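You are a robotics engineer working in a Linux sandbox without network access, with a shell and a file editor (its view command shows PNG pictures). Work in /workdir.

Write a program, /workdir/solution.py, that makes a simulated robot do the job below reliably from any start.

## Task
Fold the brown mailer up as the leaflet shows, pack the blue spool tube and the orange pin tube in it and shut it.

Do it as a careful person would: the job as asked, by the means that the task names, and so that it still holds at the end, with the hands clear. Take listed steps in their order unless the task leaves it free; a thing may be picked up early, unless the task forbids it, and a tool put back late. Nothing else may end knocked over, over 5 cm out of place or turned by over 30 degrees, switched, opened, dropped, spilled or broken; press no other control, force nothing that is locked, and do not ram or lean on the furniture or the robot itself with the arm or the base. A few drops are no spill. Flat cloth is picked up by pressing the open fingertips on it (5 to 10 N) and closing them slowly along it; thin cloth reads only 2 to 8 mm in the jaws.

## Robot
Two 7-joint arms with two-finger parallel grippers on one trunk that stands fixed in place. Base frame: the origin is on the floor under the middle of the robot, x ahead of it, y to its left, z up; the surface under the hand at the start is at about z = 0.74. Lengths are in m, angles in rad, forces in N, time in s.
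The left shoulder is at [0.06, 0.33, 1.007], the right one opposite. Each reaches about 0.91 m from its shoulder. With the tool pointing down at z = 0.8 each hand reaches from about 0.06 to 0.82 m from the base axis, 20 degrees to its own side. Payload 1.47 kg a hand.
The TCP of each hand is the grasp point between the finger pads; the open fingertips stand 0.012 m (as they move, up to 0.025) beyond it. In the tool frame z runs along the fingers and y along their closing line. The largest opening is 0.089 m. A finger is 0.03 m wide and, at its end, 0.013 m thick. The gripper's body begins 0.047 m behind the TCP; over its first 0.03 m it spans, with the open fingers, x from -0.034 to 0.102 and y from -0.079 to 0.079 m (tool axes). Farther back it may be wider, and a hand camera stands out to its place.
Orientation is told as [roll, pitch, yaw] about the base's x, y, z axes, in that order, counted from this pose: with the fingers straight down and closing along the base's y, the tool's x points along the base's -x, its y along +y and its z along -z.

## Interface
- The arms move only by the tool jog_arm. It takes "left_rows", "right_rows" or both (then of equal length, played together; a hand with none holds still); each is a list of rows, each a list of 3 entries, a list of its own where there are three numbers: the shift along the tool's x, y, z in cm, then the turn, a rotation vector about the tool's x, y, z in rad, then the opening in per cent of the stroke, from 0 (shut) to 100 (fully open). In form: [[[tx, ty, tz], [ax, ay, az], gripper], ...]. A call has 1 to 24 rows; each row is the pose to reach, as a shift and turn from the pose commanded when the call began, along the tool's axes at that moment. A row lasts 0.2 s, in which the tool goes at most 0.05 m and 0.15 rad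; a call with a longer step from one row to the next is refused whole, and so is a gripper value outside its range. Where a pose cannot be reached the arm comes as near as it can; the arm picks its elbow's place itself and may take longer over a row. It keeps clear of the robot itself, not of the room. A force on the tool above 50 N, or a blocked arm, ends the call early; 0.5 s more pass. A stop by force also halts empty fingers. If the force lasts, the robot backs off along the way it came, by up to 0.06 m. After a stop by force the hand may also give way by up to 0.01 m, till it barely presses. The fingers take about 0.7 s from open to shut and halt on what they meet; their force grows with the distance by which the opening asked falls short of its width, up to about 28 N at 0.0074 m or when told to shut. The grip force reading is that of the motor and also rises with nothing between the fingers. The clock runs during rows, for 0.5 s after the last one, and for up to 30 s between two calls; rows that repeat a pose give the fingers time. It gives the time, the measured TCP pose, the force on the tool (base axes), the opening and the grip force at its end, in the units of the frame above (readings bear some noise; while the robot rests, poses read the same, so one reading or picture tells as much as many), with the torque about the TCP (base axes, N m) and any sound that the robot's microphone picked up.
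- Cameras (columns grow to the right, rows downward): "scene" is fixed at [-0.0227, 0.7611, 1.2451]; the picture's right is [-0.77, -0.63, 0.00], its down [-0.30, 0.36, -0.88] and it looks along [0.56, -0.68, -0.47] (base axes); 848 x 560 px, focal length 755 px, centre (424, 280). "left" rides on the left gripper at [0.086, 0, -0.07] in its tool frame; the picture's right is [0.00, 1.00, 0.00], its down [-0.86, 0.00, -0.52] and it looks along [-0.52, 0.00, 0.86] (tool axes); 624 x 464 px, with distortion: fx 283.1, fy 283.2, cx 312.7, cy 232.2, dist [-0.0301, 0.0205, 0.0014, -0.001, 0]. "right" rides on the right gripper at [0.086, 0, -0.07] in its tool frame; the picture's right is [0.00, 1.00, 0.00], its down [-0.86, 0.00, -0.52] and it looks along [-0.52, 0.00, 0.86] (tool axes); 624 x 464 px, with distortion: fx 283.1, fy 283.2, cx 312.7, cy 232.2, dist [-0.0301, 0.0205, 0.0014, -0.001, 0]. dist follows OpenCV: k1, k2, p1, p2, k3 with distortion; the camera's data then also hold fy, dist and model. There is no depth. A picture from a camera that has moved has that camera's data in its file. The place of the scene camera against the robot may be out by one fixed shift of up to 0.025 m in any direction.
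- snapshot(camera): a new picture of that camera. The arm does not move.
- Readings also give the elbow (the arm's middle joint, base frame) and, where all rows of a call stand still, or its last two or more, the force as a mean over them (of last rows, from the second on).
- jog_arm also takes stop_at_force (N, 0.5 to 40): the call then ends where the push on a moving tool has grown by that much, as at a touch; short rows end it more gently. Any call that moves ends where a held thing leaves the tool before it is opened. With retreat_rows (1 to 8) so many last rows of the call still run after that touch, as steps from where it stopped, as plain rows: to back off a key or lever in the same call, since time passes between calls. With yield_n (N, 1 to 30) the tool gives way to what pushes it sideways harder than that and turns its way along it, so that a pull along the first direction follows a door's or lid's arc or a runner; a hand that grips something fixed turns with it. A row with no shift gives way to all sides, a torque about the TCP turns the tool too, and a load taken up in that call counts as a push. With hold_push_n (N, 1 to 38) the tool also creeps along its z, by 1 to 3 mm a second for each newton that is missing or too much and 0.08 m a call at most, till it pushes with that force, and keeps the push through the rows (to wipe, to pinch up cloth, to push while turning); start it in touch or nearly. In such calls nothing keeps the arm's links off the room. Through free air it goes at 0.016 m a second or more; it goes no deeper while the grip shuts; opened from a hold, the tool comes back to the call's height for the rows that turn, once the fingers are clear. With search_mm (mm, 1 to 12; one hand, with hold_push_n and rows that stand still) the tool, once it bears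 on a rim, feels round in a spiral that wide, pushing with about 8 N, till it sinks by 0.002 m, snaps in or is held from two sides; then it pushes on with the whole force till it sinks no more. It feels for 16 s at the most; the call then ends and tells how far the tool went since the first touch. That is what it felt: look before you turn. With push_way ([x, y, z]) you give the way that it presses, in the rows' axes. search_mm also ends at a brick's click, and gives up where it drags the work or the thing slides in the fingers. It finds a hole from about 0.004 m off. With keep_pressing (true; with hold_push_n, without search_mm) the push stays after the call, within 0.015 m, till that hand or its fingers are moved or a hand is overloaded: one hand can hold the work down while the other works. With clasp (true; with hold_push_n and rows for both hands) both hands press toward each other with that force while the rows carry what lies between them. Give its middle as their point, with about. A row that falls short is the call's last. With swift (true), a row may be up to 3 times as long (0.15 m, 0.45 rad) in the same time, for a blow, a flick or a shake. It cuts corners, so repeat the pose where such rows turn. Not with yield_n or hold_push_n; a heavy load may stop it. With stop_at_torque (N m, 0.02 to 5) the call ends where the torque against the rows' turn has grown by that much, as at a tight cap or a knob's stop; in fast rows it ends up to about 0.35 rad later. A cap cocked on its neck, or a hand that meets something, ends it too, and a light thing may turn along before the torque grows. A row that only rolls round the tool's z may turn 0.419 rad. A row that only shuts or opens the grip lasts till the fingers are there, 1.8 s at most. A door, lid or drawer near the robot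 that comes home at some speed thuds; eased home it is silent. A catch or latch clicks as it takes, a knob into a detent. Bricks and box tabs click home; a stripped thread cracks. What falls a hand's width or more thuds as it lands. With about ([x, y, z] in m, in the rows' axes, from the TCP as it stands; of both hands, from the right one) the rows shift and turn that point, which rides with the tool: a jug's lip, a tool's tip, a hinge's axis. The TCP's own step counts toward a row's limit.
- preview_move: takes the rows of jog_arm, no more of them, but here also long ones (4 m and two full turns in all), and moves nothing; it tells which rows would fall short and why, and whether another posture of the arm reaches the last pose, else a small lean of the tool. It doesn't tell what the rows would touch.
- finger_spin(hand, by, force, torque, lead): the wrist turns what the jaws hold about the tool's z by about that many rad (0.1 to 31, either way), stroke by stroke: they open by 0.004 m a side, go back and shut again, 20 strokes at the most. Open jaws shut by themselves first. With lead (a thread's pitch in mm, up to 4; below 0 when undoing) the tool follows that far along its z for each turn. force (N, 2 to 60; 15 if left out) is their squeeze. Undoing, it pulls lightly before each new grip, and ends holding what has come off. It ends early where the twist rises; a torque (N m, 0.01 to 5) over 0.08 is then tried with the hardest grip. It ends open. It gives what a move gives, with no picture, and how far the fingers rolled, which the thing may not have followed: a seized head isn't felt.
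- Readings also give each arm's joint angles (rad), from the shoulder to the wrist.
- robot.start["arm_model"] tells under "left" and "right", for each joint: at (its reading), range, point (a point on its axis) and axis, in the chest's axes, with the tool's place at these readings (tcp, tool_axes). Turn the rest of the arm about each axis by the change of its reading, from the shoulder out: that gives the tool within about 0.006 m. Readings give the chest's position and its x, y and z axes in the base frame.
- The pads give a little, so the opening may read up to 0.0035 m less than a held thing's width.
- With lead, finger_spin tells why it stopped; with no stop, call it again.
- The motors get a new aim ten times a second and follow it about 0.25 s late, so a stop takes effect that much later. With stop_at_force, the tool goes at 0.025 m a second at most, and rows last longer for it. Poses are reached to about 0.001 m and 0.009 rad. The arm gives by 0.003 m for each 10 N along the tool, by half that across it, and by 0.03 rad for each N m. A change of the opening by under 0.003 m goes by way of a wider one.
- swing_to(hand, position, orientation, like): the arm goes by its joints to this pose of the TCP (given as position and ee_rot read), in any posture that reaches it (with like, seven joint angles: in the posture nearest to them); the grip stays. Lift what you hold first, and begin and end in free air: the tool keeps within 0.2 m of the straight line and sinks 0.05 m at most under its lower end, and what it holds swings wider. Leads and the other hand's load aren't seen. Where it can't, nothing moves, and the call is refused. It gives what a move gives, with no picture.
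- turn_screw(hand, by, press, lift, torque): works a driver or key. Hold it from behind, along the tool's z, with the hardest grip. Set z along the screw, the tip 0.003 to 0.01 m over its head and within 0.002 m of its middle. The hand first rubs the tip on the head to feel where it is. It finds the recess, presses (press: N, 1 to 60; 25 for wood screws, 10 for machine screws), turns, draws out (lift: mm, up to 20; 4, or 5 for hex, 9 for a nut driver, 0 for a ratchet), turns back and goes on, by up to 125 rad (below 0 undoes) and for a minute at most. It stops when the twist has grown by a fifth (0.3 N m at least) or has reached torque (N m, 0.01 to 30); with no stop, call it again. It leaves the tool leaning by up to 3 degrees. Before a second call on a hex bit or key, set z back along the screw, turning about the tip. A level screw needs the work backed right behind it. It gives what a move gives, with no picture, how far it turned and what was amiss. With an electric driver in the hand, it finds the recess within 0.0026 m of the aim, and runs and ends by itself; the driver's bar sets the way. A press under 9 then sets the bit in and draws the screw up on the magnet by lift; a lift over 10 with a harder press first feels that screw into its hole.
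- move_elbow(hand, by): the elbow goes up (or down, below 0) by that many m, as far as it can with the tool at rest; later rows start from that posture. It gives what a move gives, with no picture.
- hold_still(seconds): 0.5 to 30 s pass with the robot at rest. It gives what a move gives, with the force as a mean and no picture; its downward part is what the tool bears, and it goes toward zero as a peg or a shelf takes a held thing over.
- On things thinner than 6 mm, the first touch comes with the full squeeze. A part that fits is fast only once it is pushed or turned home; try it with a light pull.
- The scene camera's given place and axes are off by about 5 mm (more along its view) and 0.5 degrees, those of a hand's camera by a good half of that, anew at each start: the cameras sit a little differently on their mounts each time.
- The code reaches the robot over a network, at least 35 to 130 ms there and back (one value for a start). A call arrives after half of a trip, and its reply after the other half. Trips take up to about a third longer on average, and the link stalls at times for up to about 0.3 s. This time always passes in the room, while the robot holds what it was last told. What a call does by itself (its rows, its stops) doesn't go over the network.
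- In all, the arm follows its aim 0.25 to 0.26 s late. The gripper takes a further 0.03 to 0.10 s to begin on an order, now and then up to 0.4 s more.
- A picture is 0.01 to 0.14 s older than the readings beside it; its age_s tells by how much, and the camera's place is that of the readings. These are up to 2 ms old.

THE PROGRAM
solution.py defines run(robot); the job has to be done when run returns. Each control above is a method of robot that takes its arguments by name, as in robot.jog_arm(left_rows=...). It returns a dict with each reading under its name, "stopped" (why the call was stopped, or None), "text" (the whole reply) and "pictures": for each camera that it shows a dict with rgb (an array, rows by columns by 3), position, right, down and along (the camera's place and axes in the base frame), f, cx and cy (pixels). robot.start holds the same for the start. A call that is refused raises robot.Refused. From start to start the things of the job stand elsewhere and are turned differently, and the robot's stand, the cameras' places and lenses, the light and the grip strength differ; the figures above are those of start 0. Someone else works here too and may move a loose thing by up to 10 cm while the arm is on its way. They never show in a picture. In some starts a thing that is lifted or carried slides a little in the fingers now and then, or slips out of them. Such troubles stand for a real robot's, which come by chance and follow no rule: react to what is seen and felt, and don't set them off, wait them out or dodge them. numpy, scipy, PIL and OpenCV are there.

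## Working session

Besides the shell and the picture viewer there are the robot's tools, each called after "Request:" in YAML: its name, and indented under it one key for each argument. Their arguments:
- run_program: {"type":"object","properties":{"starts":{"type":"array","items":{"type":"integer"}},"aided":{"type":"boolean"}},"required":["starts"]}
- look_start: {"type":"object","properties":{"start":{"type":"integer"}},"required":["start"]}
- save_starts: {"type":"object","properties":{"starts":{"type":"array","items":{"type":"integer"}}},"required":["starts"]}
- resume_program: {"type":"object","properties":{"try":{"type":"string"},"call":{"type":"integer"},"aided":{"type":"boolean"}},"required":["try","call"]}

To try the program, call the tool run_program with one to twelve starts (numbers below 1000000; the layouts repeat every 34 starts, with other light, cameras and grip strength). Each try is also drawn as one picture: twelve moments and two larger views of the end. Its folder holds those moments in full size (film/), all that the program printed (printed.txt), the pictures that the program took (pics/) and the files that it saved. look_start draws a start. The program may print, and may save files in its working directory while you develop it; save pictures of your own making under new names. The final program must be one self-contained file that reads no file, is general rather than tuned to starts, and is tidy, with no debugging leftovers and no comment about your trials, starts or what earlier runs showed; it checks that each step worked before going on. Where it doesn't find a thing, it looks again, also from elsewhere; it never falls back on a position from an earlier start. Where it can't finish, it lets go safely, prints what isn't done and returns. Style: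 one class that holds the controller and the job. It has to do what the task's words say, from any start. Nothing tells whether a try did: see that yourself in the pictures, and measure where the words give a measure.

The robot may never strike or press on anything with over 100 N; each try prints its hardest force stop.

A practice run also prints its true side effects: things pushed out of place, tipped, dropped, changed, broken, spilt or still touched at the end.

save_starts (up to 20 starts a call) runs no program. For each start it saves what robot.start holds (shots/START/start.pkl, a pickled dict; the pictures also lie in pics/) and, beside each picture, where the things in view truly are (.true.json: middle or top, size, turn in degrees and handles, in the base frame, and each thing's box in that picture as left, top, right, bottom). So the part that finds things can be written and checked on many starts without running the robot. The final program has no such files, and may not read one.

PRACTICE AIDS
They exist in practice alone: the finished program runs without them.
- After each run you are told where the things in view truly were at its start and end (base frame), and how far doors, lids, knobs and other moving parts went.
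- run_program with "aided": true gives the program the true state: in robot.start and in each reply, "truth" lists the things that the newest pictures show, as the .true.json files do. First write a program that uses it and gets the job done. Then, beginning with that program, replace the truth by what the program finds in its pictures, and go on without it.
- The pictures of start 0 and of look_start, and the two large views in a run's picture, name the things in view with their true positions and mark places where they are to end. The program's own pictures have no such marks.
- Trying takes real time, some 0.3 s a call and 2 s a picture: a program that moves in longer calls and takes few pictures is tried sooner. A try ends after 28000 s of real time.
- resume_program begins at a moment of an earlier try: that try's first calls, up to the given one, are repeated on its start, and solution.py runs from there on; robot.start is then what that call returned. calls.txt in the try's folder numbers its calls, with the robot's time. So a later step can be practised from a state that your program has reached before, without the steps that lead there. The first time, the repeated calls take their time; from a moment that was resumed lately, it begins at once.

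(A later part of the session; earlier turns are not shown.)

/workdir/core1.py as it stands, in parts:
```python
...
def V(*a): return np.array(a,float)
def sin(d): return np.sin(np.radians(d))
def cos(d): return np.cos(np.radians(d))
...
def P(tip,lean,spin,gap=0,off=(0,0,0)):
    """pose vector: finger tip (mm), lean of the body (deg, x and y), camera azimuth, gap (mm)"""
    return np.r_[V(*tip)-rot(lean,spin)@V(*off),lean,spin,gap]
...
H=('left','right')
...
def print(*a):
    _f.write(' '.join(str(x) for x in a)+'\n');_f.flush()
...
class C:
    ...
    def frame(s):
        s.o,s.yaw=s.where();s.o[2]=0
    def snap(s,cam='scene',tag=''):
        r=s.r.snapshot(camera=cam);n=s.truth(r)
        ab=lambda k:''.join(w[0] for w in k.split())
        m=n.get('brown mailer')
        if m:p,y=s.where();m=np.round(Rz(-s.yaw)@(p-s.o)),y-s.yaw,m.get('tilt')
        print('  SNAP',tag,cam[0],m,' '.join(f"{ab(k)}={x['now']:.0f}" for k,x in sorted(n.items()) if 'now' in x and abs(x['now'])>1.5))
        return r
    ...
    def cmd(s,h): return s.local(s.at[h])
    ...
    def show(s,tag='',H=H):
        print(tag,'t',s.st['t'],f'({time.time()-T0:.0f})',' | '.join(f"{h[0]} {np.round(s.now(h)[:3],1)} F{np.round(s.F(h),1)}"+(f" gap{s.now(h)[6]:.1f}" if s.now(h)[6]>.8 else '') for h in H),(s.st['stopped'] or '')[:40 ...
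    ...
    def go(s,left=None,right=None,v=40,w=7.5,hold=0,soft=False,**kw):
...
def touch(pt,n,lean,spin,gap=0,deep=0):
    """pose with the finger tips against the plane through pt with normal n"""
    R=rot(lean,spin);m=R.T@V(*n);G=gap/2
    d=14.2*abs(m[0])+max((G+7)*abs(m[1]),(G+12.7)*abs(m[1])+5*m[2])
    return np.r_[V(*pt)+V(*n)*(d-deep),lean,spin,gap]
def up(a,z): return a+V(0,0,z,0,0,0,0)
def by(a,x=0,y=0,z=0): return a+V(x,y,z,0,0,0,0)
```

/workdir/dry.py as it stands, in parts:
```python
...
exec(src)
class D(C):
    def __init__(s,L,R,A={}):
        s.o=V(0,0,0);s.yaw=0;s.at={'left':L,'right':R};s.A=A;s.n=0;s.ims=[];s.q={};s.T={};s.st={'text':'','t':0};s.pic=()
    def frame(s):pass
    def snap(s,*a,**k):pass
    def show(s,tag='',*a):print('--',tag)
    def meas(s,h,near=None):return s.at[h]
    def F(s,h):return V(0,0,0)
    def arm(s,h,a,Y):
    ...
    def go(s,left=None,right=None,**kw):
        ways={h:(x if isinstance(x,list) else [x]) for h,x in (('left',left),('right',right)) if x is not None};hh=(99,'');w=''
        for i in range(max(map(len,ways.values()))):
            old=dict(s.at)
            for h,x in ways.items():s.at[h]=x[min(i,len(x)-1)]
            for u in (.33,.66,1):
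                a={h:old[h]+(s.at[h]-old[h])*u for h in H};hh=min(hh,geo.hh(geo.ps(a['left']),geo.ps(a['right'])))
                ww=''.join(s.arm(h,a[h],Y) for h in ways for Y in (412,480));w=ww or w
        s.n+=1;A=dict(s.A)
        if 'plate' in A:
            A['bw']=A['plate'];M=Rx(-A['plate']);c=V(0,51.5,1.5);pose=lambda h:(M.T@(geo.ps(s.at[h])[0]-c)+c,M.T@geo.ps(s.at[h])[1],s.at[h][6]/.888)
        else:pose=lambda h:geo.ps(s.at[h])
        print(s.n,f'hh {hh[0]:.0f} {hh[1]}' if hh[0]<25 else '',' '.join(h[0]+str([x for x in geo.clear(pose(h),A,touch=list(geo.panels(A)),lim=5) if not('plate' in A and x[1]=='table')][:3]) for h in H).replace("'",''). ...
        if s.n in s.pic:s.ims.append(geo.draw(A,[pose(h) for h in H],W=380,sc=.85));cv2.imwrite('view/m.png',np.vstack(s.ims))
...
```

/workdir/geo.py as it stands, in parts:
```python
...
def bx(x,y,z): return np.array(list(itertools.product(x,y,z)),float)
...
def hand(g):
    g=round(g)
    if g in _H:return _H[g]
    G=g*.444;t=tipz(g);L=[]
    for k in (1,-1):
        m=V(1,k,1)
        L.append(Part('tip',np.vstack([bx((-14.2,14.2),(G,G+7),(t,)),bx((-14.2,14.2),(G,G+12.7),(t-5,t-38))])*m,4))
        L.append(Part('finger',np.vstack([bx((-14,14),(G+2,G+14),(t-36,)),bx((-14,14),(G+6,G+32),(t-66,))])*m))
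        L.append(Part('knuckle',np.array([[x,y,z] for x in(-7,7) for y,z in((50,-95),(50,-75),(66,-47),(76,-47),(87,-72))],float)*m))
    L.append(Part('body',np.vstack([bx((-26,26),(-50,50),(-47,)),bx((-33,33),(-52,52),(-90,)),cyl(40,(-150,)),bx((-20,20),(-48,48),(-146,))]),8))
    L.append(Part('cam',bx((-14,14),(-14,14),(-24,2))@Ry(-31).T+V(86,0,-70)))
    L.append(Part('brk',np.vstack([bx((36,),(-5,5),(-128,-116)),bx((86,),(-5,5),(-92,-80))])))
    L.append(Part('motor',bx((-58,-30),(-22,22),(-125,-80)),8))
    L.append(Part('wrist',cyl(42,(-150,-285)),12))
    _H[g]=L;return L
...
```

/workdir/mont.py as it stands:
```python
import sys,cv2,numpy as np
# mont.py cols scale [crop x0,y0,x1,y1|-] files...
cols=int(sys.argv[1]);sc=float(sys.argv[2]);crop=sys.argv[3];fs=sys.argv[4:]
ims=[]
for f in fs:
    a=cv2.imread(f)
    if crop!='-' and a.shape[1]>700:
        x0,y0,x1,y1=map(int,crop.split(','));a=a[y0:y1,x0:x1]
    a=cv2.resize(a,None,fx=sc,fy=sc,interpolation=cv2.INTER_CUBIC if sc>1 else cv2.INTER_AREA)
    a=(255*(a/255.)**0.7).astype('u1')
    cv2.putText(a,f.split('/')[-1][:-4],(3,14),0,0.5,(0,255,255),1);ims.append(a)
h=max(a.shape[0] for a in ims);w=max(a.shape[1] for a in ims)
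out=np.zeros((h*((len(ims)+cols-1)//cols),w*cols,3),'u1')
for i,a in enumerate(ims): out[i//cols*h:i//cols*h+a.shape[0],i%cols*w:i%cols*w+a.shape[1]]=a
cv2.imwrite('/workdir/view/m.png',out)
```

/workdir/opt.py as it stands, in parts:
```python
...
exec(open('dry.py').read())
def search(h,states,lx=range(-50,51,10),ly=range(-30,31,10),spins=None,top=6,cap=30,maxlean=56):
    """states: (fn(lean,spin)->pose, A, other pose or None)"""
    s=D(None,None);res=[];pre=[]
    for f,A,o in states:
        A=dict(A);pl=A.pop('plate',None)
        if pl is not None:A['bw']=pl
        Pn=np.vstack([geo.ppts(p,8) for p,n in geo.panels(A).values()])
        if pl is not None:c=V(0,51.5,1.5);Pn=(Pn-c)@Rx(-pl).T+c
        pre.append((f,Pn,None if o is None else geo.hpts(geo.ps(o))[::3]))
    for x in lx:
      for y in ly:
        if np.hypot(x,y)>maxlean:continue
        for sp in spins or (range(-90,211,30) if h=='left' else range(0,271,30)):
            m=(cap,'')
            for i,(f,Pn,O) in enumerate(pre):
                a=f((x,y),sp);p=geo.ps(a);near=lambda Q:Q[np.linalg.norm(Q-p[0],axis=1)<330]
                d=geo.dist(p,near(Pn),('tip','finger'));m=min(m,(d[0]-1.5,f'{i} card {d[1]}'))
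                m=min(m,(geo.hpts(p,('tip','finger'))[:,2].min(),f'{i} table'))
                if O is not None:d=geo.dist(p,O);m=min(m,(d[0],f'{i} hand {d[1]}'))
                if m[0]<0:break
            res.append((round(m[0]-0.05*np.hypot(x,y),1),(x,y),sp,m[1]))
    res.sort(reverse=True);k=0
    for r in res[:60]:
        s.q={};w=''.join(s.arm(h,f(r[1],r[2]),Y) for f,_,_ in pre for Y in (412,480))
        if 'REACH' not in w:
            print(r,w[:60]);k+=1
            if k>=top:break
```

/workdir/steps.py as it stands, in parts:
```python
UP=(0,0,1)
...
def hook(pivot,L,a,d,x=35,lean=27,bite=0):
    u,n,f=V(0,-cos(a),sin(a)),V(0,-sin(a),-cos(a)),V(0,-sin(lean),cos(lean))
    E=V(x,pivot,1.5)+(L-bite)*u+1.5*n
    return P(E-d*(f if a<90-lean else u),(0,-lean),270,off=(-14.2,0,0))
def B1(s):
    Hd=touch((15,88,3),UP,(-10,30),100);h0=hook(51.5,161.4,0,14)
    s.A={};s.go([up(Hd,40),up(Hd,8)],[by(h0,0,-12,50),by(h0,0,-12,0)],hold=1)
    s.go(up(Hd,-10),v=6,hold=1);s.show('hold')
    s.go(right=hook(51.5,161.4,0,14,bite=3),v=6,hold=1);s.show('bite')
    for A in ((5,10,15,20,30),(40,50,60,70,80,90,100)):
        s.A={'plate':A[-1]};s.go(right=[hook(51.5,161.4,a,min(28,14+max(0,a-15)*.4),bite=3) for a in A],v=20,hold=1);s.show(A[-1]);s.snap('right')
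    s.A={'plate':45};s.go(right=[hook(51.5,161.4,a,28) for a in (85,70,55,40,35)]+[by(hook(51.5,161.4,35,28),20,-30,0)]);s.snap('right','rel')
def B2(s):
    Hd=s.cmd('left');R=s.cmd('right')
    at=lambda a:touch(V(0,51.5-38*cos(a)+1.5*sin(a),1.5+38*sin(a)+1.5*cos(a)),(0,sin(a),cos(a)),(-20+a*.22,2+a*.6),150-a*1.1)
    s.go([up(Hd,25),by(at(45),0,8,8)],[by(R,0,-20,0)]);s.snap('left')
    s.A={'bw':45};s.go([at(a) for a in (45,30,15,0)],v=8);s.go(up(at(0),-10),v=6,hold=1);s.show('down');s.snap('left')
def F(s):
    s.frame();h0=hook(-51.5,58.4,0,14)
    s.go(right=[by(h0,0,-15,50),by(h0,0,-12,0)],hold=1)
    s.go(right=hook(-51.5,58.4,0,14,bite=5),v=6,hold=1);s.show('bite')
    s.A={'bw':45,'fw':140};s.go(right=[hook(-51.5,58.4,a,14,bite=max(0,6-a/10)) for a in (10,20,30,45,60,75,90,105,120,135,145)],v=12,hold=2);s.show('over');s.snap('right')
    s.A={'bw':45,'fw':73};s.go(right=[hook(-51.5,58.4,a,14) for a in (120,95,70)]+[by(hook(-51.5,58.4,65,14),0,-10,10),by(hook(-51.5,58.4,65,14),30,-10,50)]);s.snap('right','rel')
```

```bash
cd /workdir && D=$(ls -dt runs/* | head -1); ls $D/pics | grep png | tr '\n' ' '; cat $D/calls.txt | tr '\n' ';'; python3 mont.py 2 0.9 - $(ls $D/pics/*.png | tail -3 | head -1) $(ls $D/pics/*.png | tail -1)
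```

```text
000_left.png 000_right.png 000_scene.png 008_left.png 014_left.png 023_right.png 025_right.png 028_right.png 030_left.png 034_left.png 039_right.png 041_right.png 042_scene.png 1 5.9 s jog_arm;2 7.1 s jog_arm;3 8.7 s jog_arm;4 13.5 s jog_arm;5 14.5 s jog_arm;6 14.5 s snapshot;7 15.6 s jog_arm;8 17.1 s jog_arm;9 18.1 s jog_arm;10 19.0 s jog_arm;11 19.1 s snapshot;12 20.2 s hold_still;13 25.6 s jog_arm;14 27.0 s jog_arm;15 28.6 s jog_arm;16 30.0 s jog_arm;17 32.0 s jog_arm;18 32.0 s snapshot;19 35.7 s jog_arm;20 35.8 s snapshot;21 37.9 s jog_arm;22 38.0 s snapshot;23 39.9 s jog_arm;24 40.0 s snapshot;25 42.8 s jog_arm;26 44.0 s jog_arm;27 44.1 s snapshot;28 45.6 s jog_arm;29 47.0 s jog_arm;30 50.8 s jog_arm;31 50.8 s snapshot;32 52.8 s jog_arm;33 52.8 s snapshot;34 52.9 s snapshot;
```

View /workdir/view/m.png

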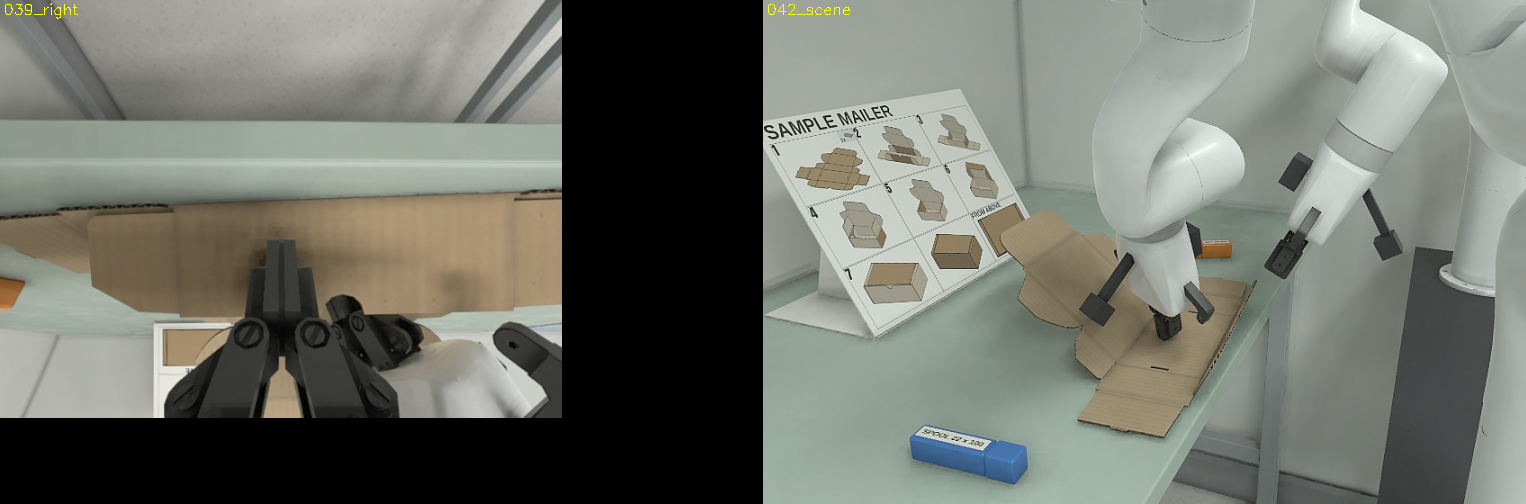

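```bash
cd /workdir && python3 - <<'EOF'
s=open('geo.py').read()
s=s.replace("bx((-14,14),(G+2,G+14),(t-36,)),bx((-14,14),(G+6,G+32),(t-66,))","bx((-14,14),(G+2,G+12.7),(t-14,)),bx((-14,14),(G+6,G+34),(t-62,))")
open('geo.py','w').write(s)
EOF
cat >> steps.py <<'EOF'
def mir(a,k):
    """pose written for the left side, for side k (-1 left, +1 right)"""
    return a if k<0 else V(-a[0],a[1],a[2],-a[3],a[4],180-a[5],a[6])
def side(s,k,work=None,hold=None,**kw):
    m=lambda x:None if x is None else [mir(a,k) for a in (x if isinstance(x,list) else [x])]
    return s.go(*((m(work),m(hold)) if k<0 else (m(hold),m(work))),**kw)
def cur(s,k): return mir(s.cmd(H[k>0]),k),mir(s.cmd(H[k<0]),k)
def earF(s,k):
    Hd=touch((5,5,3),UP,(28,0),0);w,h=cur(s,k)
    def at(a,r=31):
        y=-52.5-5*np.clip((a-90)/70,0,1);u,n=V(-cos(a),sin(a),0),V(-sin(a),-cos(a),0)
        return touch(V(-85,y,10)+r*u+1.5*n,n,(-12,0),180)
    st=by(at(0),0,-35)
    side(s,k,[up(w,75),up(st,80)],[up(h,40),by(Hd,60,0,90)]);side(s,k,st,up(Hd,8),hold=1);side(s,k,None,up(Hd,-11),v=6,hold=1);s.show('hold')
    for A in ((0,20,40,60,80),(100,120,140,155,165)):
        side(s,k,[at(a) for a in A],v=15,hold=1);s.show(A[-1]);s.snap(H[k>0])
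    side(s,k,[by(at(165),14,8),by(at(165),14,8,85)]);s.snap(H[k>0],'rel')
def flap(a,d=0,lean=0,bite=0,y=-20,L=123.3):
    u,n,f=V(-cos(a),0,sin(a)),V(-sin(a),0,-cos(a)),V(-sin(lean),0,cos(lean))
    E=V(-88.3,y,1.7)+(L-bite)*u+1.5*n
    return P(E-d*(f if a<90-lean else u),(-lean,0),180,off=(-14.2,0,0))
def S1(s,k):
    s.frame();w,h=cur(s,k);st=by(flap(0),-8)
    side(s,k,[up(st,90),up(st,6)],hold=1);side(s,k,st,v=6,hold=1);side(s,k,flap(0,bite=4),v=5,hold=1);s.show('bite')
    side(s,k,[flap(a,0,min(25,a*3),4+a/10) for a in (2,4,6,8,12,16,22,30)],v=10,w=5,hold=1);s.show(30);s.snap(H[k>0])
    side(s,k,[flap(a,d,25,5) for a,d in ((40,5),(50,12),(60,20),(75,20),(90,20))],v=20,hold=1);s.show(90);s.snap(H[k>0])
    side(s,k,[flap(a,20,25,0) for a in (70,50,40)]+[by(flap(40,20,25),-20,0,0)]);s.snap(H[k>0],'rel')
EOF
python3 dry.py "s=D(touch((0,14,3),UP,(-20,2),150),by(hook(-51.5,58.4,65,14),30,-10,50),{'fw':64,'bw':40});earF(s,-1);s.A['lfe']=85;S1(s,-1)"
cat > j.py <<'EOF'
def job(s):
    s.snap('left');s.frame();earF(s,-1);S1(s,-1);s.snap()
EOF
cat core1.py steps.py j.py > solution.py
```

```text
1 hh 17 motor l[] r[]  l412 q[ 0.5 -0.5  0.   2.9  0.3  0.7  1.8]Traceback (most recent call last):
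  File "/workdir/dry.py", line 36, in <module>
    exec(sys.argv[1])
    ~~~~^^^^^^^^^^^^^
  File "<string>", line 1, in <module>
  File "<string>", line 148, in earF
TypeError: side() got multiple values for argument 'hold'
```

Request:
resume_program:
  try: "024_start25"
  call: 34
  aided: true

```text
start 25: the program crashed; ended at 60 s after 3 calls; force stops 1, the hardest at 50 N; side effects: none; picture: runs/025_start25/film.png
truly, at the start (base frame, m): brown mailer middle [0.514, -0.014, 0.741], turned -81.0 degrees; blue spool tube middle [0.513, 0.349, 0.753], turned -176.0 degrees; brown mailer inside top [0.518, -0.013, 0.743], turned -81.0 degrees; orange pin tube middle [0.488, -0.274, 0.753], turned 28.0 degrees; brown mailer left inner wall middle [0.485, 0.166, 0.741], turned to -0.0 degrees (shut 90.0, open 0.0); brown mailer left wall top middle [0.49, 0.135, 0.741], turned to -0.0 degrees (shut 90.0, open 0.0); brown mailer left back ear middle [0.576, 0.105, 0.741], turned to 0.0 degrees (shut 90.0, open 0.0); brown mailer left outer wall middle [0.495, 0.102, 0.741], turned to -0.0 degrees (shut 90.0, open 0.0); brown mailer left lid wing middle [0.657, 0.109, 0.741], turned to 0.0 degrees (shut 90.0, open 0.0); brown mailer right front ear middle [0.453, -0.133, 0.741], turned to -0.0 degrees (shut 90.0, open 0.0); brown mailer right wall top middle [0.539, -0.163, 0.741], turned to -0.0 degrees (shut 90.0, open 0.0); brown mailer right outer wall middle [0.534, -0.131, 0.741], turned to -0.0 degrees (shut 90.0, open 0.0); brown mailer right inner wall middle [0.544, -0.195, 0.741], turned to -0.0 degrees (shut 90.0, open 0.0); brown mailer front wall middle [0.435, -0.027, 0.741], turned to 0.0 degrees (shut 90.0,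 open 0.0); brown mailer left front ear middle [0.419, 0.079, 0.741], turned to -0.0 degrees (shut 90.0, open 0.0); brown mailer back wall middle [0.595, -0.001, 0.741], turned to -0.0 degrees (shut 90.0, open 0.0)
truly, at the end (base frame, m): brown mailer middle [0.441, 0.039, 0.741], turned -82.0 degrees; blue spool tube middle [0.513, 0.349, 0.753], turned -176.0 degrees; brown mailer inside top [0.445, 0.039, 0.743], turned -82.0 degrees; orange pin tube middle [0.488, -0.274, 0.753], turned 28.0 degrees; brown mailer left front ear middle [0.361, 0.136, 0.766], turned to 0.0 degrees (shut 90.0, open 0.0); brown mailer right front ear middle [0.391, -0.077, 0.766], turned to 0.1 degrees (shut 90.0, open 0.0); brown mailer right back ear middle [0.529, -0.058, 0.759], turned to 0.2 degrees (shut 90.0, open 0.0); brown mailer right outer wall middle [0.458, -0.078, 0.742], turned to 0.0 degrees (shut 90.0, open 0.0); brown mailer front wall middle [0.375, 0.029, 0.767], turned to 58.9 degrees (shut 90.0, open 0.0); brown mailer right lid wing middle [0.59, -0.04, 0.81], turned to 0.4 degrees (shut 90.0, open 0.0); brown mailer right wall top middle [0.462, -0.111, 0.742], turned to 0.3 degrees (shut 90.0, open 0.0); brown mailer back wall middle [0.515, 0.049, 0.76], turned to 39.0 degrees (shut 90.0, open 0.0); brown mailer left outer wall middle [0.425, 0.155, 0.742], turned to 0.0 degrees (shut 90.0, open 0.0); brown mailer left wall top middle [0.42, 0.188, 0.742], turned to 0.5 degrees (shut 90.0, open 0.0); brown mailer lid middle [0.576, 0.058, 0.81], turned to -0.0 degrees (shut 90.0, open 0.0); brown mailer right inner wall middle [0.467, -0.142, 0.742], turned to -0.0 degrees (shut 90.0, open 0.0)
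truly, parts that move: brown mailer left inner wall turns from 90 (shut) to 0 (open) degrees: -0 at the start, -0 to -0 on the way, -0 at the end; brown mailer left wall top turns from 90 (shut) to 0 (open) degrees: -0 at the start, -0 to 0.7 on the way, 0.5 at the end; brown mailer left back ear turns from 90 (shut) to 0 (open) degrees: 0 at the start, 0 to 0.2 on the way, 0.2 at the end; brown mailer left outer wall turns from 90 (shut) to 0 (open) degrees: -0 at the start, -0.1 to -0 on the way, 0 at the end; brown mailer left lid wing turns from 90 (shut) to 0 (open) degrees: 0 at the start, 0 to 0.3 on the way, 0.3 at the end; brown mailer right front ear turns from 90 (shut) to 0 (open) degrees: -0 at the start, -0 to 0.1 on the way, 0.1 at the end; brown mailer right wall top turns from 90 (shut) to 0 (open) degrees: -0 at the start, -0 to 0.4 on the way, 0.3 at the end; brown mailer right outer wall turns from 90 (shut) to 0 (open) degrees: -0 at the start, -0 to 0.1 on the way, 0 at the end
Traceback (most recent call last):
  File "solution.py", line 92, in run
    try:job(s)
        ~~~^^^
  File "solution.py", line 163, in job
    s.snap('left');s.frame();earF(s,-1);S1(s,-1);s.snap()
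                             ~~~~^^^^^^
  File "solution.py", line 148, in earF
    side(s,k,[up(w,75),up(st,80)],[up(h,40),by(Hd,60,0,90)]);side(s,k,st,up(Hd,8),hold=1);side(s,k,None,up(Hd,-11),v=6,hold=1);s.show('hold')
                                                             ~~~~^^^^^^^^^^^^^^^^^^^^^^^^
TypeError: side() got multiple values for argument 'hold'
```

```bash
cd /workdir && cat $(ls -dt runs/* | head -1)/log.txt
```

```text
  SNAP  l (array([-39., 441.,   1.]), 8.0, 0) bw=39 fw=59
```

```bash
cd /workdir && sed -i 's/def side(s,k,work=None,hold=None,\*\*kw)/def side(s,k,work=None,help=None,**kw)/; s/(m(work),m(hold)) if k<0 else (m(hold),m(work))/(m(work),m(help)) if k<0 else (m(help),m(work))/' steps.py && sed -i "s/d=geo.dist(p,near(Pn),('tip','finger'));/d=geo.dist(p,near(Pn),('tip','finger'));d2=geo.dist(p,near(Pn[Pn[:,2]>25]),('tip',)) if FING else d;d=min(d,d2);/; s/^def search/FING=False\ndef search/" opt.py && cat > /tmp/o.py <<'EOF'
exec(open('opt.py').read());FING=True
for pt in ((0,22,3),(-20,22,3),(-10,30,3)):
  print('F holder',pt);search('left',[(lambda l,s:touch(pt,UP,l,s),{'bw':43,'fw':143},hook(-51.5,58.4,145,14))],range(-30,11,5),range(0,31,5),range(0,181,15),top=4)
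EOF
python3 /tmp/o.py
```

```text
F holder (0, 22, 3)
(np.float64(6.5), (0, 10), 150, '0 card knuckle') 
(np.float64(6.5), (0, 10), 135, '0 card finger') 
(np.float64(6.5), (0, 10), 45, '0 card finger') 
(np.float64(6.0), (0, 5), 60, '0 card finger') 
F holder (-20, 22, 3)
(np.float64(7.7), (-15, 0), 90, '0 hand motor') 
(np.float64(6.7), (-5, 10), 45, '0 card finger') 
(np.float64(6.4), (-20, 0), 90, '0 card cam') 
(np.float64(6.3), (-5, 0), 75, '0 card finger') 
F holder (-10, 30, 3)
(np.float64(10.0), (5, 5), 135, '0 card finger') 
(np.float64(9.9), (-15, 0), 75, '0 card cam') 
(np.float64(9.3), (-25, 0), 165, '0 card finger') 
(np.float64(9.2), (0, 5), 45, '0 card finger') 
```

```bash
cd /workdir && python3 - <<'EOF'
s=open('steps.py').read()
s=s.replace("touch(V(0,51.5-38*cos(a)+1.5*sin(a),1.5+38*sin(a)+1.5*cos(a)),(0,sin(a),cos(a)),(-20+a*.22,2+a*.6),150-a*1.1)","touch(V(-10,51.5-28*cos(a)+1.5*sin(a),1.5+28*sin(a)+1.5*cos(a)),(0,sin(a),cos(a)),(-15,3+a*.55),88)")
s=s.replace("s.go(up(at(0),-10),v=6,hold=1);s.show('down')","s.go(up(at(0),-11),v=6,hold=1);s.show('down')")
s=s.replace("s.A={'bw':45,'fw':140};s.go(right=[hook(-51.5,58.4,a,14,bite=max(0,6-a/10)) for a in (10,20,30,45,60,75,90,105,120,135,145)],v=12,hold=2)","s.go(right=[hook(-51.5,58.4,a,14,bite=max(0,6-a/10)) for a in (10,20,30,45,60)],v=12);s.show(60);s.snap('right');s.frame()\n    s.A={'bw':43,'fw':140};s.go(right=[hook(-51.5,58.4,a,12) for a in (75,90,105,120,135,143)],v=12,hold=2)").replace("'bw':45","'bw':42")
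open('steps.py','w').write(s)
EOF
python3 dry.py "s=D(P((-120,0,28),(0,0),90),P((120,0,28),(0,0),90));B1(s);B2(s);F(s);earF(s,-1);s.A['lfe']=85;S1(s,-1)" | grep -v 'l\[\] r\[\] $'
cat > j.py <<'EOF'
def job(s):
    s.snap('left');s.frame();B1(s);B2(s);F(s);earF(s,-1);S1(s,-1);s.snap()
EOF
cat core1.py steps.py j.py > solution.py
```

```text
1  l[] r[((-12.8), table, )] 
2  l[((0.7), bw, finger), ((2.4), lid, finger), ((4.6), table, )] r[((-12.8), table, )] 
-- hold
3  l[((0.7), bw, finger), ((2.4), lid, finger), ((4.6), table, )] r[((-12.8), table, ), ((-3.3), fw, finger)] 
-- bite
4  l[((0.7), bw, finger), ((2.4), lid, finger)] r[((-1.7), fw, finger)] 
-- 30
5 hh 24 motor l[((0.7), bw, finger), ((2.4), lid, finger)] r[] 
-- 100
6  l[((0.7), bw, finger), ((2.4), lid, finger)] r[] 
9  l[((0.2), lid, cam), ((1.1), base, finger), ((4.0), table, )] r[] 
-- down
10  l[((0.2), lid, cam), ((1.1), base, finger), ((4.0), table, )] r[((-12.8), table, )] 
11  l[((0.2), lid, cam), ((1.1), base, finger), ((4.0), table, )] r[((-12.8), table, ), ((-5.1), fw, finger)] 
-- bite
12  l[((0.2), lid, cam), ((1.1), base, finger), ((4.0), table, )] r[] 
-- 60
13 hh 8 body l[((-0.8), lid, cam), ((1.1), base, finger), ((4.0), table, )] r[] 
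-- over
14 hh 12 motor l[((0.2), lid, cam), ((1.1), base, finger), ((4.0), table, )] r[] 
15  l[] r[]  l412 q[ 0.5 -0.5  0.   2.9  0.3  0.7  1.8]
16  l[] r[]  l412 q[ 0.6 -0.1 -0.   2.9  0.6  0.3  1.6]
17  l[] r[((-0.7), fw, knuckle), ((0.9), base, finger), ((4.5), table, )] 
-- hold
18  l[] r[((-0.7), fw, knuckle), ((0.9), base, finger), ((4.5), table, )]  l412 q[ 0.5 -0.  -0.   2.8  0.6  0.4  1.5]
-- 80
19  l[((4.0), lfe, finger), ((4.2), fw, finger)] r[((-0.7), fw, knuckle), ((0.9), base, finger), ((4.5), table, )] 
-- 165
20 hh 14 motor l[] r[((-0.7), fw, knuckle), ((0.9), base, finger), ((4.5), table, )] 
21  l[] r[((-0.7), fw, knuckle), ((0.9), base, finger), ((4.5), table, )] 
22  l[] r[((-0.7), fw, knuckle), ((0.9), base, finger), ((4.5), table, )] 
23  l[] r[((-0.7), fw, knuckle), ((0.9), base, finger), ((4.5), table, )] 
-- bite
24  l[] r[((-0.7), fw, knuckle), ((0.9), base, finger), ((4.5), table, )] 
-- 30
25  l[] r[((-0.7), fw, knuckle), ((0.9), base, finger), ((4.5), table, )] 
-- 90
26  l[] r[((-0.7), fw, knuckle), ((0.9), base, finger), ((4.5), table, )] 
```

```bash
cd /workdir && sed -i 's/(-15,3+a\*.55),88)/(-15,0+a*.6),88)/; s/Hd=touch((5,5,3),UP,(28,0),0)/Hd=touch((5,5,3),UP,(23,0),-5)/' steps.py && python3 - <<'EOF'
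s=open('dry.py').read()
s=s.replace("if not('plate' in A and x[1]=='table')]","if not(x[1]=='table' and ('plate' in A or x[0]>0 or s.at[h][1]<-95)) and not(x[2]=='finger' and x[0]>0)]")
s=s.replace("        print(s.n,f'hh","        out(s.n,f'hh").replace("class D(C):","def out(*a):\n    t=' '.join(map(str,a)).replace('l[]','').replace('r[]','').replace('(','').replace(')','')\n    if len(t.strip())>3:print(t)\nclass D(C):").replace("def show(s,tag='',*a):print('--',tag)","def show(s,tag='',*a):print(f'-- {s.n} {tag}')")
open('dry.py','w').write(s)
EOF
cat core1.py steps.py j.py > solution.py
```

```text
(no output)
```

Request:
resume_program:
  try: "024_start25"
  call: 12
  aided: true

```text
start 25: the program ran to its end; ended at 45 s after 19 calls; force stops 1, the hardest at 50 N; side effects: sample box is still touched; picture: runs/026_start25/film.png
truly, at the start (base frame, m): brown mailer middle [0.514, -0.014, 0.741], turned -81.0 degrees; blue spool tube middle [0.513, 0.349, 0.753], turned -176.0 degrees; brown mailer inside top [0.518, -0.013, 0.743], turned -81.0 degrees; orange pin tube middle [0.488, -0.274, 0.753], turned 28.0 degrees; brown mailer left inner wall middle [0.485, 0.166, 0.741], turned to -0.0 degrees (shut 90.0, open 0.0); brown mailer left wall top middle [0.49, 0.135, 0.741], turned to -0.0 degrees (shut 90.0, open 0.0); brown mailer left back ear middle [0.576, 0.105, 0.741], turned to 0.0 degrees (shut 90.0, open 0.0); brown mailer left outer wall middle [0.495, 0.102, 0.741], turned to -0.0 degrees (shut 90.0, open 0.0); brown mailer left lid wing middle [0.657, 0.109, 0.741], turned to 0.0 degrees (shut 90.0, open 0.0); brown mailer right front ear middle [0.453, -0.133, 0.741], turned to -0.0 degrees (shut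 90.0, open 0.0); brown mailer right wall top middle [0.539, -0.163, 0.741], turned to -0.0 degrees (shut 90.0, open 0.0); brown mailer right outer wall middle [0.534, -0.131, 0.741], turned to -0.0 degrees (shut 90.0, open 0.0); brown mailer right inner wall middle [0.544, -0.195, 0.741], turned to -0.0 degrees (shut 90.0, open 0.0); brown mailer front wall middle [0.435, -0.027, 0.741], turned to 0.0 degrees (shut 90.0, open 0.0); brown mailer left front ear middle [0.419, 0.079, 0.741], turned to -0.0 degrees (shut 90.0, open 0.0); brown mailer back wall middle [0.595, -0.001, 0.741], turned to -0.0 degrees (shut 90.0, open 0.0)
truly, at the end (base frame, m): brown mailer middle [0.418, 0.037, 0.741], turned -89.0 degrees; blue spool tube middle [0.513, 0.349, 0.753], turned -176.0 degrees; brown mailer inside top [0.422, 0.037, 0.743], turned -89.0 degrees; orange pin tube middle [0.488, -0.274, 0.753], turned 28.0 degrees; brown mailer back wall middle [0.492, 0.039, 0.76], turned to 39.7 degrees (shut 90.0, open 0.0); brown mailer front wall middle [0.337, 0.035, 0.742], turned to 1.3 degrees (shut 90.0, open 0.0); brown mailer right front ear middle [0.341, -0.072, 0.742], turned to 0.1 degrees (shut 90.0, open 0.0); brown mailer left back ear middle [0.488, 0.146, 0.759], turned to 0.2 degrees (shut 90.0, open 0.0); brown mailer left outer wall middle [0.415, 0.155, 0.742], turned to 0.1 degrees (shut 90.0, open 0.0); brown mailer lid middle [0.553, 0.04, 0.811], turned to 0.5 degrees (shut 90.0, open 0.0); brown mailer right back ear middle [0.493, -0.069, 0.759], turned to 0.2 degrees (shut 90.0, open 0.0); brown mailer left wall top middle [0.414, 0.188, 0.742], turned to 0.7 degrees (shut 90.0, open 0.0); brown mailer left front ear middle [0.335, 0.142,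 0.742], turned to 0.1 degrees (shut 90.0, open 0.0); brown mailer right outer wall middle [0.42, -0.081, 0.742], turned to 0.1 degrees (shut 90.0, open 0.0); brown mailer left lid wing middle [0.55, 0.139, 0.812], turned to 0.3 degrees (shut 90.0, open 0.0); brown mailer right lid wing middle [0.555, -0.058, 0.812], turned to 0.4 degrees (shut 90.0, open 0.0)
truly, parts that move: brown mailer left inner wall turns from 90 (shut) to 0 (open) degrees: -0 at the start, -0 to -0 on the way, -0 at the end; brown mailer left wall top turns from 90 (shut) to 0 (open) degrees: -0 at the start, -0 to 0.7 on the way, 0.7 at the end; brown mailer left back ear turns from 90 (shut) to 0 (open) degrees: 0 at the start, 0 to 0.2 on the way, 0.2 at the end; brown mailer left outer wall turns from 90 (shut) to 0 (open) degrees: -0 at the start, -0.1 to 0.1 on the way, 0.1 at the end; brown mailer left lid wing turns from 90 (shut) to 0 (open) degrees: 0 at the start, 0 to 0.3 on the way, 0.3 at the end; brown mailer right front ear turns from 90 (shut) to 0 (open) degrees: -0 at the start, -0 to 0.1 on the way, 0.1 at the end; brown mailer right wall top turns from 90 (shut) to 0 (open) degrees: -0 at the start, -0 to 0.4 on the way, 0.4 at the end; brown mailer right outer wall turns from 90 (shut) to 0 (open) degrees: -0 at the start, -0.1 to 0.1 on the way, 0.1 at the end
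```

```bash
cd /workdir && cat $(ls -dt runs/* | head -1)/log.txt
```

```text
  SNAP  l (array([-39., 414.,   2.]), 1.0, 0) 
hold t 28.4 (34) l [15.5 88.8 10.3] F[-4.7 -6.5 17.2] | r [  34.6 -128.8  -19.5] F[ 1.3 -0.3  0.3]  
bite t 29.8 (37) l [16.3 89.9 10.1] F[-2.  -3.8 16.5] | r [  34.6 -114.7  -19.7] F[ 1.  -2.4  0.4]  
30 t 31.8 (40) l [16.3 90.9 11.1] F[-3.3 -1.8 17.2] | r [ 34.7 -91.2  54.7] F[ 0.8 -2.4 -0.2]  
  SNAP  r (array([ 1.,  8., 29.]), 0.0, 26) bw=21 fw=6 l=5
100 t 35.4 (48) l [16.6 90.8 10.2] F[-1.8 -0.9 16.2] | r [ 35.7  59.  123.3] F[-0.5 -1.2 -1. ]  
  SNAP  r (array([ 2., 62., 53.]), 0.0, 98) bw=97 fw=4 l=2
  SNAP rel r (array([ 1., 17., 38.]), 0.0, 44) bw=44
  SNAP  l (array([ 1., 16., 37.]), 0.0, 43) bw=43
down t 42.3 (62) l [-10.   24.3   2.9] F[-5.1 -4.7 23.9] | r [  54.4 -130.7   61.1] F[ 0.   0.3 -0.6]  
  SNAP  l (array([2., 1., 1.]), 0.0, 0) bw=40
   >> ['stopped in row 4 (left hand): the force on the tool passed its limit at 50 N (the readings are from after the stop); the commanded pose is now the measured one']
STOP t 45.2 (69) l [-12.   25.    4.7] F[-0.5  0.9  3.2] | r [  34.2 -114.7  -20. ] F[-0.1 -0.2  0.6] stopped in row 4 (left hand): the force  
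  SNAP  s (array([0., 3., 1.]), 0.0, 0) bw=40
```

```bash
cd /workdir
python3 - <<'EOF'
s=open('steps.py').read()
s=s.replace("(-10,30),100)","(0,22),90)").replace("(40,50,60,70,80,90,100))","(40,50,62))").replace("for a in (85,70,55,40,35)]+[by(hook(51.5,161.4,35,28),20,-30,0)]","for a in (45,30,18)]+[by(hook(51.5,161.4,18,28),0,-25,0)]").replace("s.A={'plate':45}","s.A={'plate':22}")
s=s.replace("touch(V(-10,51.5-28*cos(a)+1.5*sin(a),1.5+28*sin(a)+1.5*cos(a)),(0,sin(a),cos(a)),(-15,0+a*.6),88)","touch(V(0,51.5-33*cos(a)+1.5*sin(a),1.5+33*sin(a)+1.5*cos(a)),(0,sin(a),cos(a)),(0,20),90)")
s=s.replace("by(at(45),0,8,8)","by(at(25),0,4,8)").replace("(45,30,15,0)","(25,12,0)").replace("up(at(0),-11)","up(at(0),-9)").replace("'bw':42","'bw':22").replace("'bw':43","'bw':22")
s=s.replace("up(Hd,-11)","up(Hd,-9)").replace("(23,0),-5)","(23,0),0)")
open('steps.py','w').write(s)
EOF
python3 dry.py "s=D(P((-120,0,28),(0,0),90),P((120,0,28),(0,0),90));B1(s);B2(s);F(s);earF(s,-1);s.A['lfe']=85;S1(s,-1)"; cat core1.py steps.py j.py > solution.py
```

```text
1 hh 21 body   
-- 2 hold
3   r[-3.3, fw, finger] 
-- 3 bite
4   r[-1.7, fw, finger] 
-- 4 30
-- 5 62
-- 9 down
11   r[-5.1, fw, finger] 
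-- 11 bite
-- 12 60
-- 13 over
15     l412 q[ 0.5 -0.5  0.   2.9  0.3  0.7  1.8]
16     l412 q[ 0.6 -0.1 -0.   2.9  0.6  0.3  1.6]
17   r[2.9, fw, knuckle] 
-- 17 hold
18   r[2.9, fw, knuckle]  l412 q[ 0.5 -0.  -0.   2.8  0.6  0.4  1.5]
-- 18 80
19 hh 18 motor  r[2.9, fw, knuckle] 
-- 19 165
20 hh 5 motor  r[2.9, fw, knuckle] 
21   r[2.9, fw, knuckle] 
22   r[2.9, fw, knuckle] 
23   r[2.9, fw, knuckle] 
-- 23 bite
24   r[2.9, fw, knuckle] 
-- 24 30
25   r[2.9, fw, knuckle] 
-- 25 90
26   r[2.9, fw, knuckle] 
```

Request:
resume_program:
  try: "024_start25"
  call: 12
  aided: true

```text
start 25: the program ran to its end; ended at 82 s after 44 calls; force stops 0; side effects: sample box is still touched; picture: runs/027_start25/film.png
truly, at the start (base frame, m): brown mailer middle [0.514, -0.014, 0.741], turned -81.0 degrees; blue spool tube middle [0.513, 0.349, 0.753], turned -176.0 degrees; brown mailer inside top [0.518, -0.013, 0.743], turned -81.0 degrees; orange pin tube middle [0.488, -0.274, 0.753], turned 28.0 degrees; brown mailer left inner wall middle [0.485, 0.166, 0.741], turned to -0.0 degrees (shut 90.0, open 0.0); brown mailer left wall top middle [0.49, 0.135, 0.741], turned to -0.0 degrees (shut 90.0, open 0.0); brown mailer left back ear middle [0.576, 0.105, 0.741], turned to 0.0 degrees (shut 90.0, open 0.0); brown mailer left outer wall middle [0.495, 0.102, 0.741], turned to -0.0 degrees (shut 90.0, open 0.0); brown mailer left lid wing middle [0.657, 0.109, 0.741], turned to 0.0 degrees (shut 90.0, open 0.0); brown mailer right front ear middle [0.453, -0.133, 0.741], turned to -0.0 degrees (shut 90.0, open 0.0); brown mailer right wall top middle [0.539, -0.163, 0.741], turned to -0.0 degrees (shut 90.0, open 0.0); brown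 mailer right outer wall middle [0.534, -0.131, 0.741], turned to -0.0 degrees (shut 90.0, open 0.0); brown mailer right inner wall middle [0.544, -0.195, 0.741], turned to -0.0 degrees (shut 90.0, open 0.0); brown mailer front wall middle [0.435, -0.027, 0.741], turned to 0.0 degrees (shut 90.0, open 0.0); brown mailer left front ear middle [0.419, 0.079, 0.741], turned to -0.0 degrees (shut 90.0, open 0.0); brown mailer back wall middle [0.595, -0.001, 0.741], turned to -0.0 degrees (shut 90.0, open 0.0)
truly, at the end (base frame, m): brown mailer middle [0.445, 0.021, 0.741], turned -117.0 degrees; blue spool tube middle [0.513, 0.349, 0.753], turned -176.0 degrees; brown mailer inside top [0.448, 0.019, 0.743], turned -117.0 degrees; orange pin tube middle [0.488, -0.274, 0.753], turned 28.0 degrees; brown mailer front wall middle [0.391, 0.049, 0.769], turned to 70.8 degrees (shut 90.0, open 0.0); brown mailer left inner wall middle [0.529, 0.183, 0.742], turned to -0.7 degrees (shut 90.0, open 0.0); brown mailer back wall middle [0.516, -0.016, 0.751], turned to 17.8 degrees (shut 90.0, open 0.0); brown mailer left wall top middle [0.514, 0.155, 0.742], turned to -0.9 degrees (shut 90.0, open 0.0); brown mailer right front ear middle [0.341, -0.047, 0.768], turned to -0.4 degrees (shut 90.0, open 0.0); brown mailer right outer wall middle [0.391, -0.084, 0.742], turned to 0.2 degrees (shut 90.0, open 0.0); brown mailer left front ear middle [0.441, 0.144, 0.768], turned to 3.2 degrees (shut 90.0, open 0.0); brown mailer left outer wall middle [0.499, 0.126, 0.742], turned to 0.8 degrees (shut 90.0, open 0.0); brown mailer right back ear middle [0.465, -0.111, 0.75], turned to 0.1 degrees (shut 90.0, open 0.0); brown mailer left back ear middle [0.564, 0.08, 0.75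], turned to 0.1 degrees (shut 90.0, open 0.0); brown mailer right wall top middle [0.375, -0.113, 0.742], turned to 0.4 degrees (shut 90.0, open 0.0); brown mailer lid middle [0.583, -0.051, 0.774], turned to -0.5 degrees (shut 90.0, open 0.0)
truly, parts that move: brown mailer left inner wall turns from 90 (shut) to 0 (open) degrees: -0 at the start, -0.7 to -0 on the way, -0.7 at the end; brown mailer left wall top turns from 90 (shut) to 0 (open) degrees: -0 at the start, -0.9 to 1.5 on the way, -0.9 at the end; brown mailer left back ear turns from 90 (shut) to 0 (open) degrees: 0 at the start, 0 to 0.1 on the way, 0.1 at the end; brown mailer left outer wall turns from 90 (shut) to 0 (open) degrees: -0 at the start, -1.7 to 1.6 on the way, 0.8 at the end; brown mailer left lid wing turns from 90 (shut) to 0 (open) degrees: 0 at the start, 0 to 0.3 on the way, 0.3 at the end; brown mailer right front ear turns from 90 (shut) to 0 (open) degrees: -0 at the start, -9.3 to 0.1 on the way, -0.4 at the end; brown mailer right wall top turns from 90 (shut) to 0 (open) degrees: -0 at the start, -0 to 0.4 on the way, 0.4 at the end; brown mailer right outer wall turns from 90 (shut) to 0 (open) degrees: -0 at the start, -0 to 1.5 on the way, 0.2 at the end
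```

```bash
cd /workdir && cat $(ls -dt runs/* | head -1)/log.txt
```

```text
  SNAP  l (array([-39., 414.,   2.]), 1.0, 0) 
hold t 28.4 (14) l [16.1 89.4  8.1] F[-5.2 -6.5 18.4] | r [  33.9 -128.5  -19.2] F[ 1.3 -0.3  0.3]  
bite t 29.8 (17) l [16.7 90.1  7.8] F[-3.1 -4.8 18.4] | r [  34.8 -114.3  -19.3] F[ 0.2 -2.8 -0.4]  
30 t 31.8 (22) l [17.  91.   8.7] F[-4.2 -2.9 19.1] | r [ 34.5 -91.1  54.6] F[ 0.1 -3.4 -1.3]  
  SNAP  r (array([ 2.,  9., 31.]), 0.0, 26) bw=19 fw=6 l=7
62 t 33.9 (29) l [17.1 91.1  8.7] F[-3.3 -2.5 19.2] | r [ 35.  -24.4 108.7] F[ 0.3 -1.2  0.4]  
  SNAP  r (array([ 2., 28., 52.]), 0.0, 58) bw=52 fw=4 l=6
  SNAP rel r (array([ 2.,  6., 20.]), 0.0, 20) bw=20
  SNAP  l (array([ 2.,  6., 20.]), 0.0, 20) bw=20
down t 40.6 (45) l [ 1.  20.1  7.4] F[-5.7 -4.6 19.1] | r [  34.1 -147.1   17.9] F[ 0.9  0.1 -0.4]  
  SNAP  l (array([3., 3., 1.]), 0.0, 0) bw=19
bite t 43.5 (51) l [-1.1 19.5  7.7] F[-3.1 -0.  17.7] | r [  34.8 -113.5  -20. ] F[ 2.1 -5.8  0.9]  
60 t 45.5 (56) l [-0.9 20.9  9.1] F[-2.8  0.7 20.2] | r [ 34.  -90.1  31.2] F[ 0.1 -4.  -1.5]  
  SNAP  r (array([2., 4., 6.]), 0.0, 5) bw=19 fw=46 low=2
over t 48.8 (66) l [-2.6 17.3  7.5] F[ 0.2  2.7 16.1] | r [ 34.  -30.7  25. ] F[ 2.4 -6.3  5.4]  
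  SNAP  r (array([0., 0., 1.]), 1.0, 0) bw=19 fw=140 lfe=-9 rfe=-9
  SNAP rel r (array([0., 0., 1.]), 1.0, 0) bw=19 fw=71
hold t 63.3 (96) l [-116.4 -101.5   10.8] F[ 0.4 -0.2 -0.1] | r [3.9 5.4 8.2] F[ 3.1 -5.8 18. ]  
80 t 65.4 (101) l [-113.   -23.7    9.5] F[-12.7  -2.7   2.9] | r [ 7.8 15.   8.9] F[ 7.7  5.4 16.4]  
  SNAP  l (array([ 2., 17.,  2.]), -12.0, 0) bw=18 fw=102 lfe=18 low=-2
165 t 67.3 (108) l [-59.8 -33.   10.4] F[-0.4 -0.5  1.8] | r [ 6.2 13.1  8.5] F[ 5.6  5.4 15.8]  
  SNAP  l (array([12., 24.,  1.]), -24.0, 0) bw=18 fw=96 lfe=3
  SNAP rel l (array([13., 25.,  1.]), -28.0, 0) bw=18 fw=71 lfe=3
bite t 74.1 (126) l [-225.7  -20.1    0.8] F[-5.5 -1.8 -0.3] | r [ -1.2 -15.2   8.2] F[ 1.2  4.1 16.2]  
30 t 77.7 (135) l [-202.5  -19.8   52.6] F[-0.4 -0.9 -0.6] | r [ -1.  -15.9   8.4] F[ 2.8  2.7 16.1]  
  SNAP  l (array([ 0., -1.,  1.]), 0.0, 0) bw=18 fw=71 lfe=3
90 t 80.2 (140) l [-102.7  -19.7   94. ] F[ 0.1 -0.2  0.3] | r [ -1.  -16.    8.4] F[ 3.3  4.6 16. ]  
  SNAP  l (array([ 0., -1.,  1.]), 0.0, 0) bw=18 fw=71 lfe=3
  SNAP rel l (array([ 0., -1.,  1.]), 0.0, 0) bw=18 fw=71 lfe=3
  SNAP  s (array([ 0., -1.,  1.]), 0.0, 0) bw=18 fw=71 lfe=3
```

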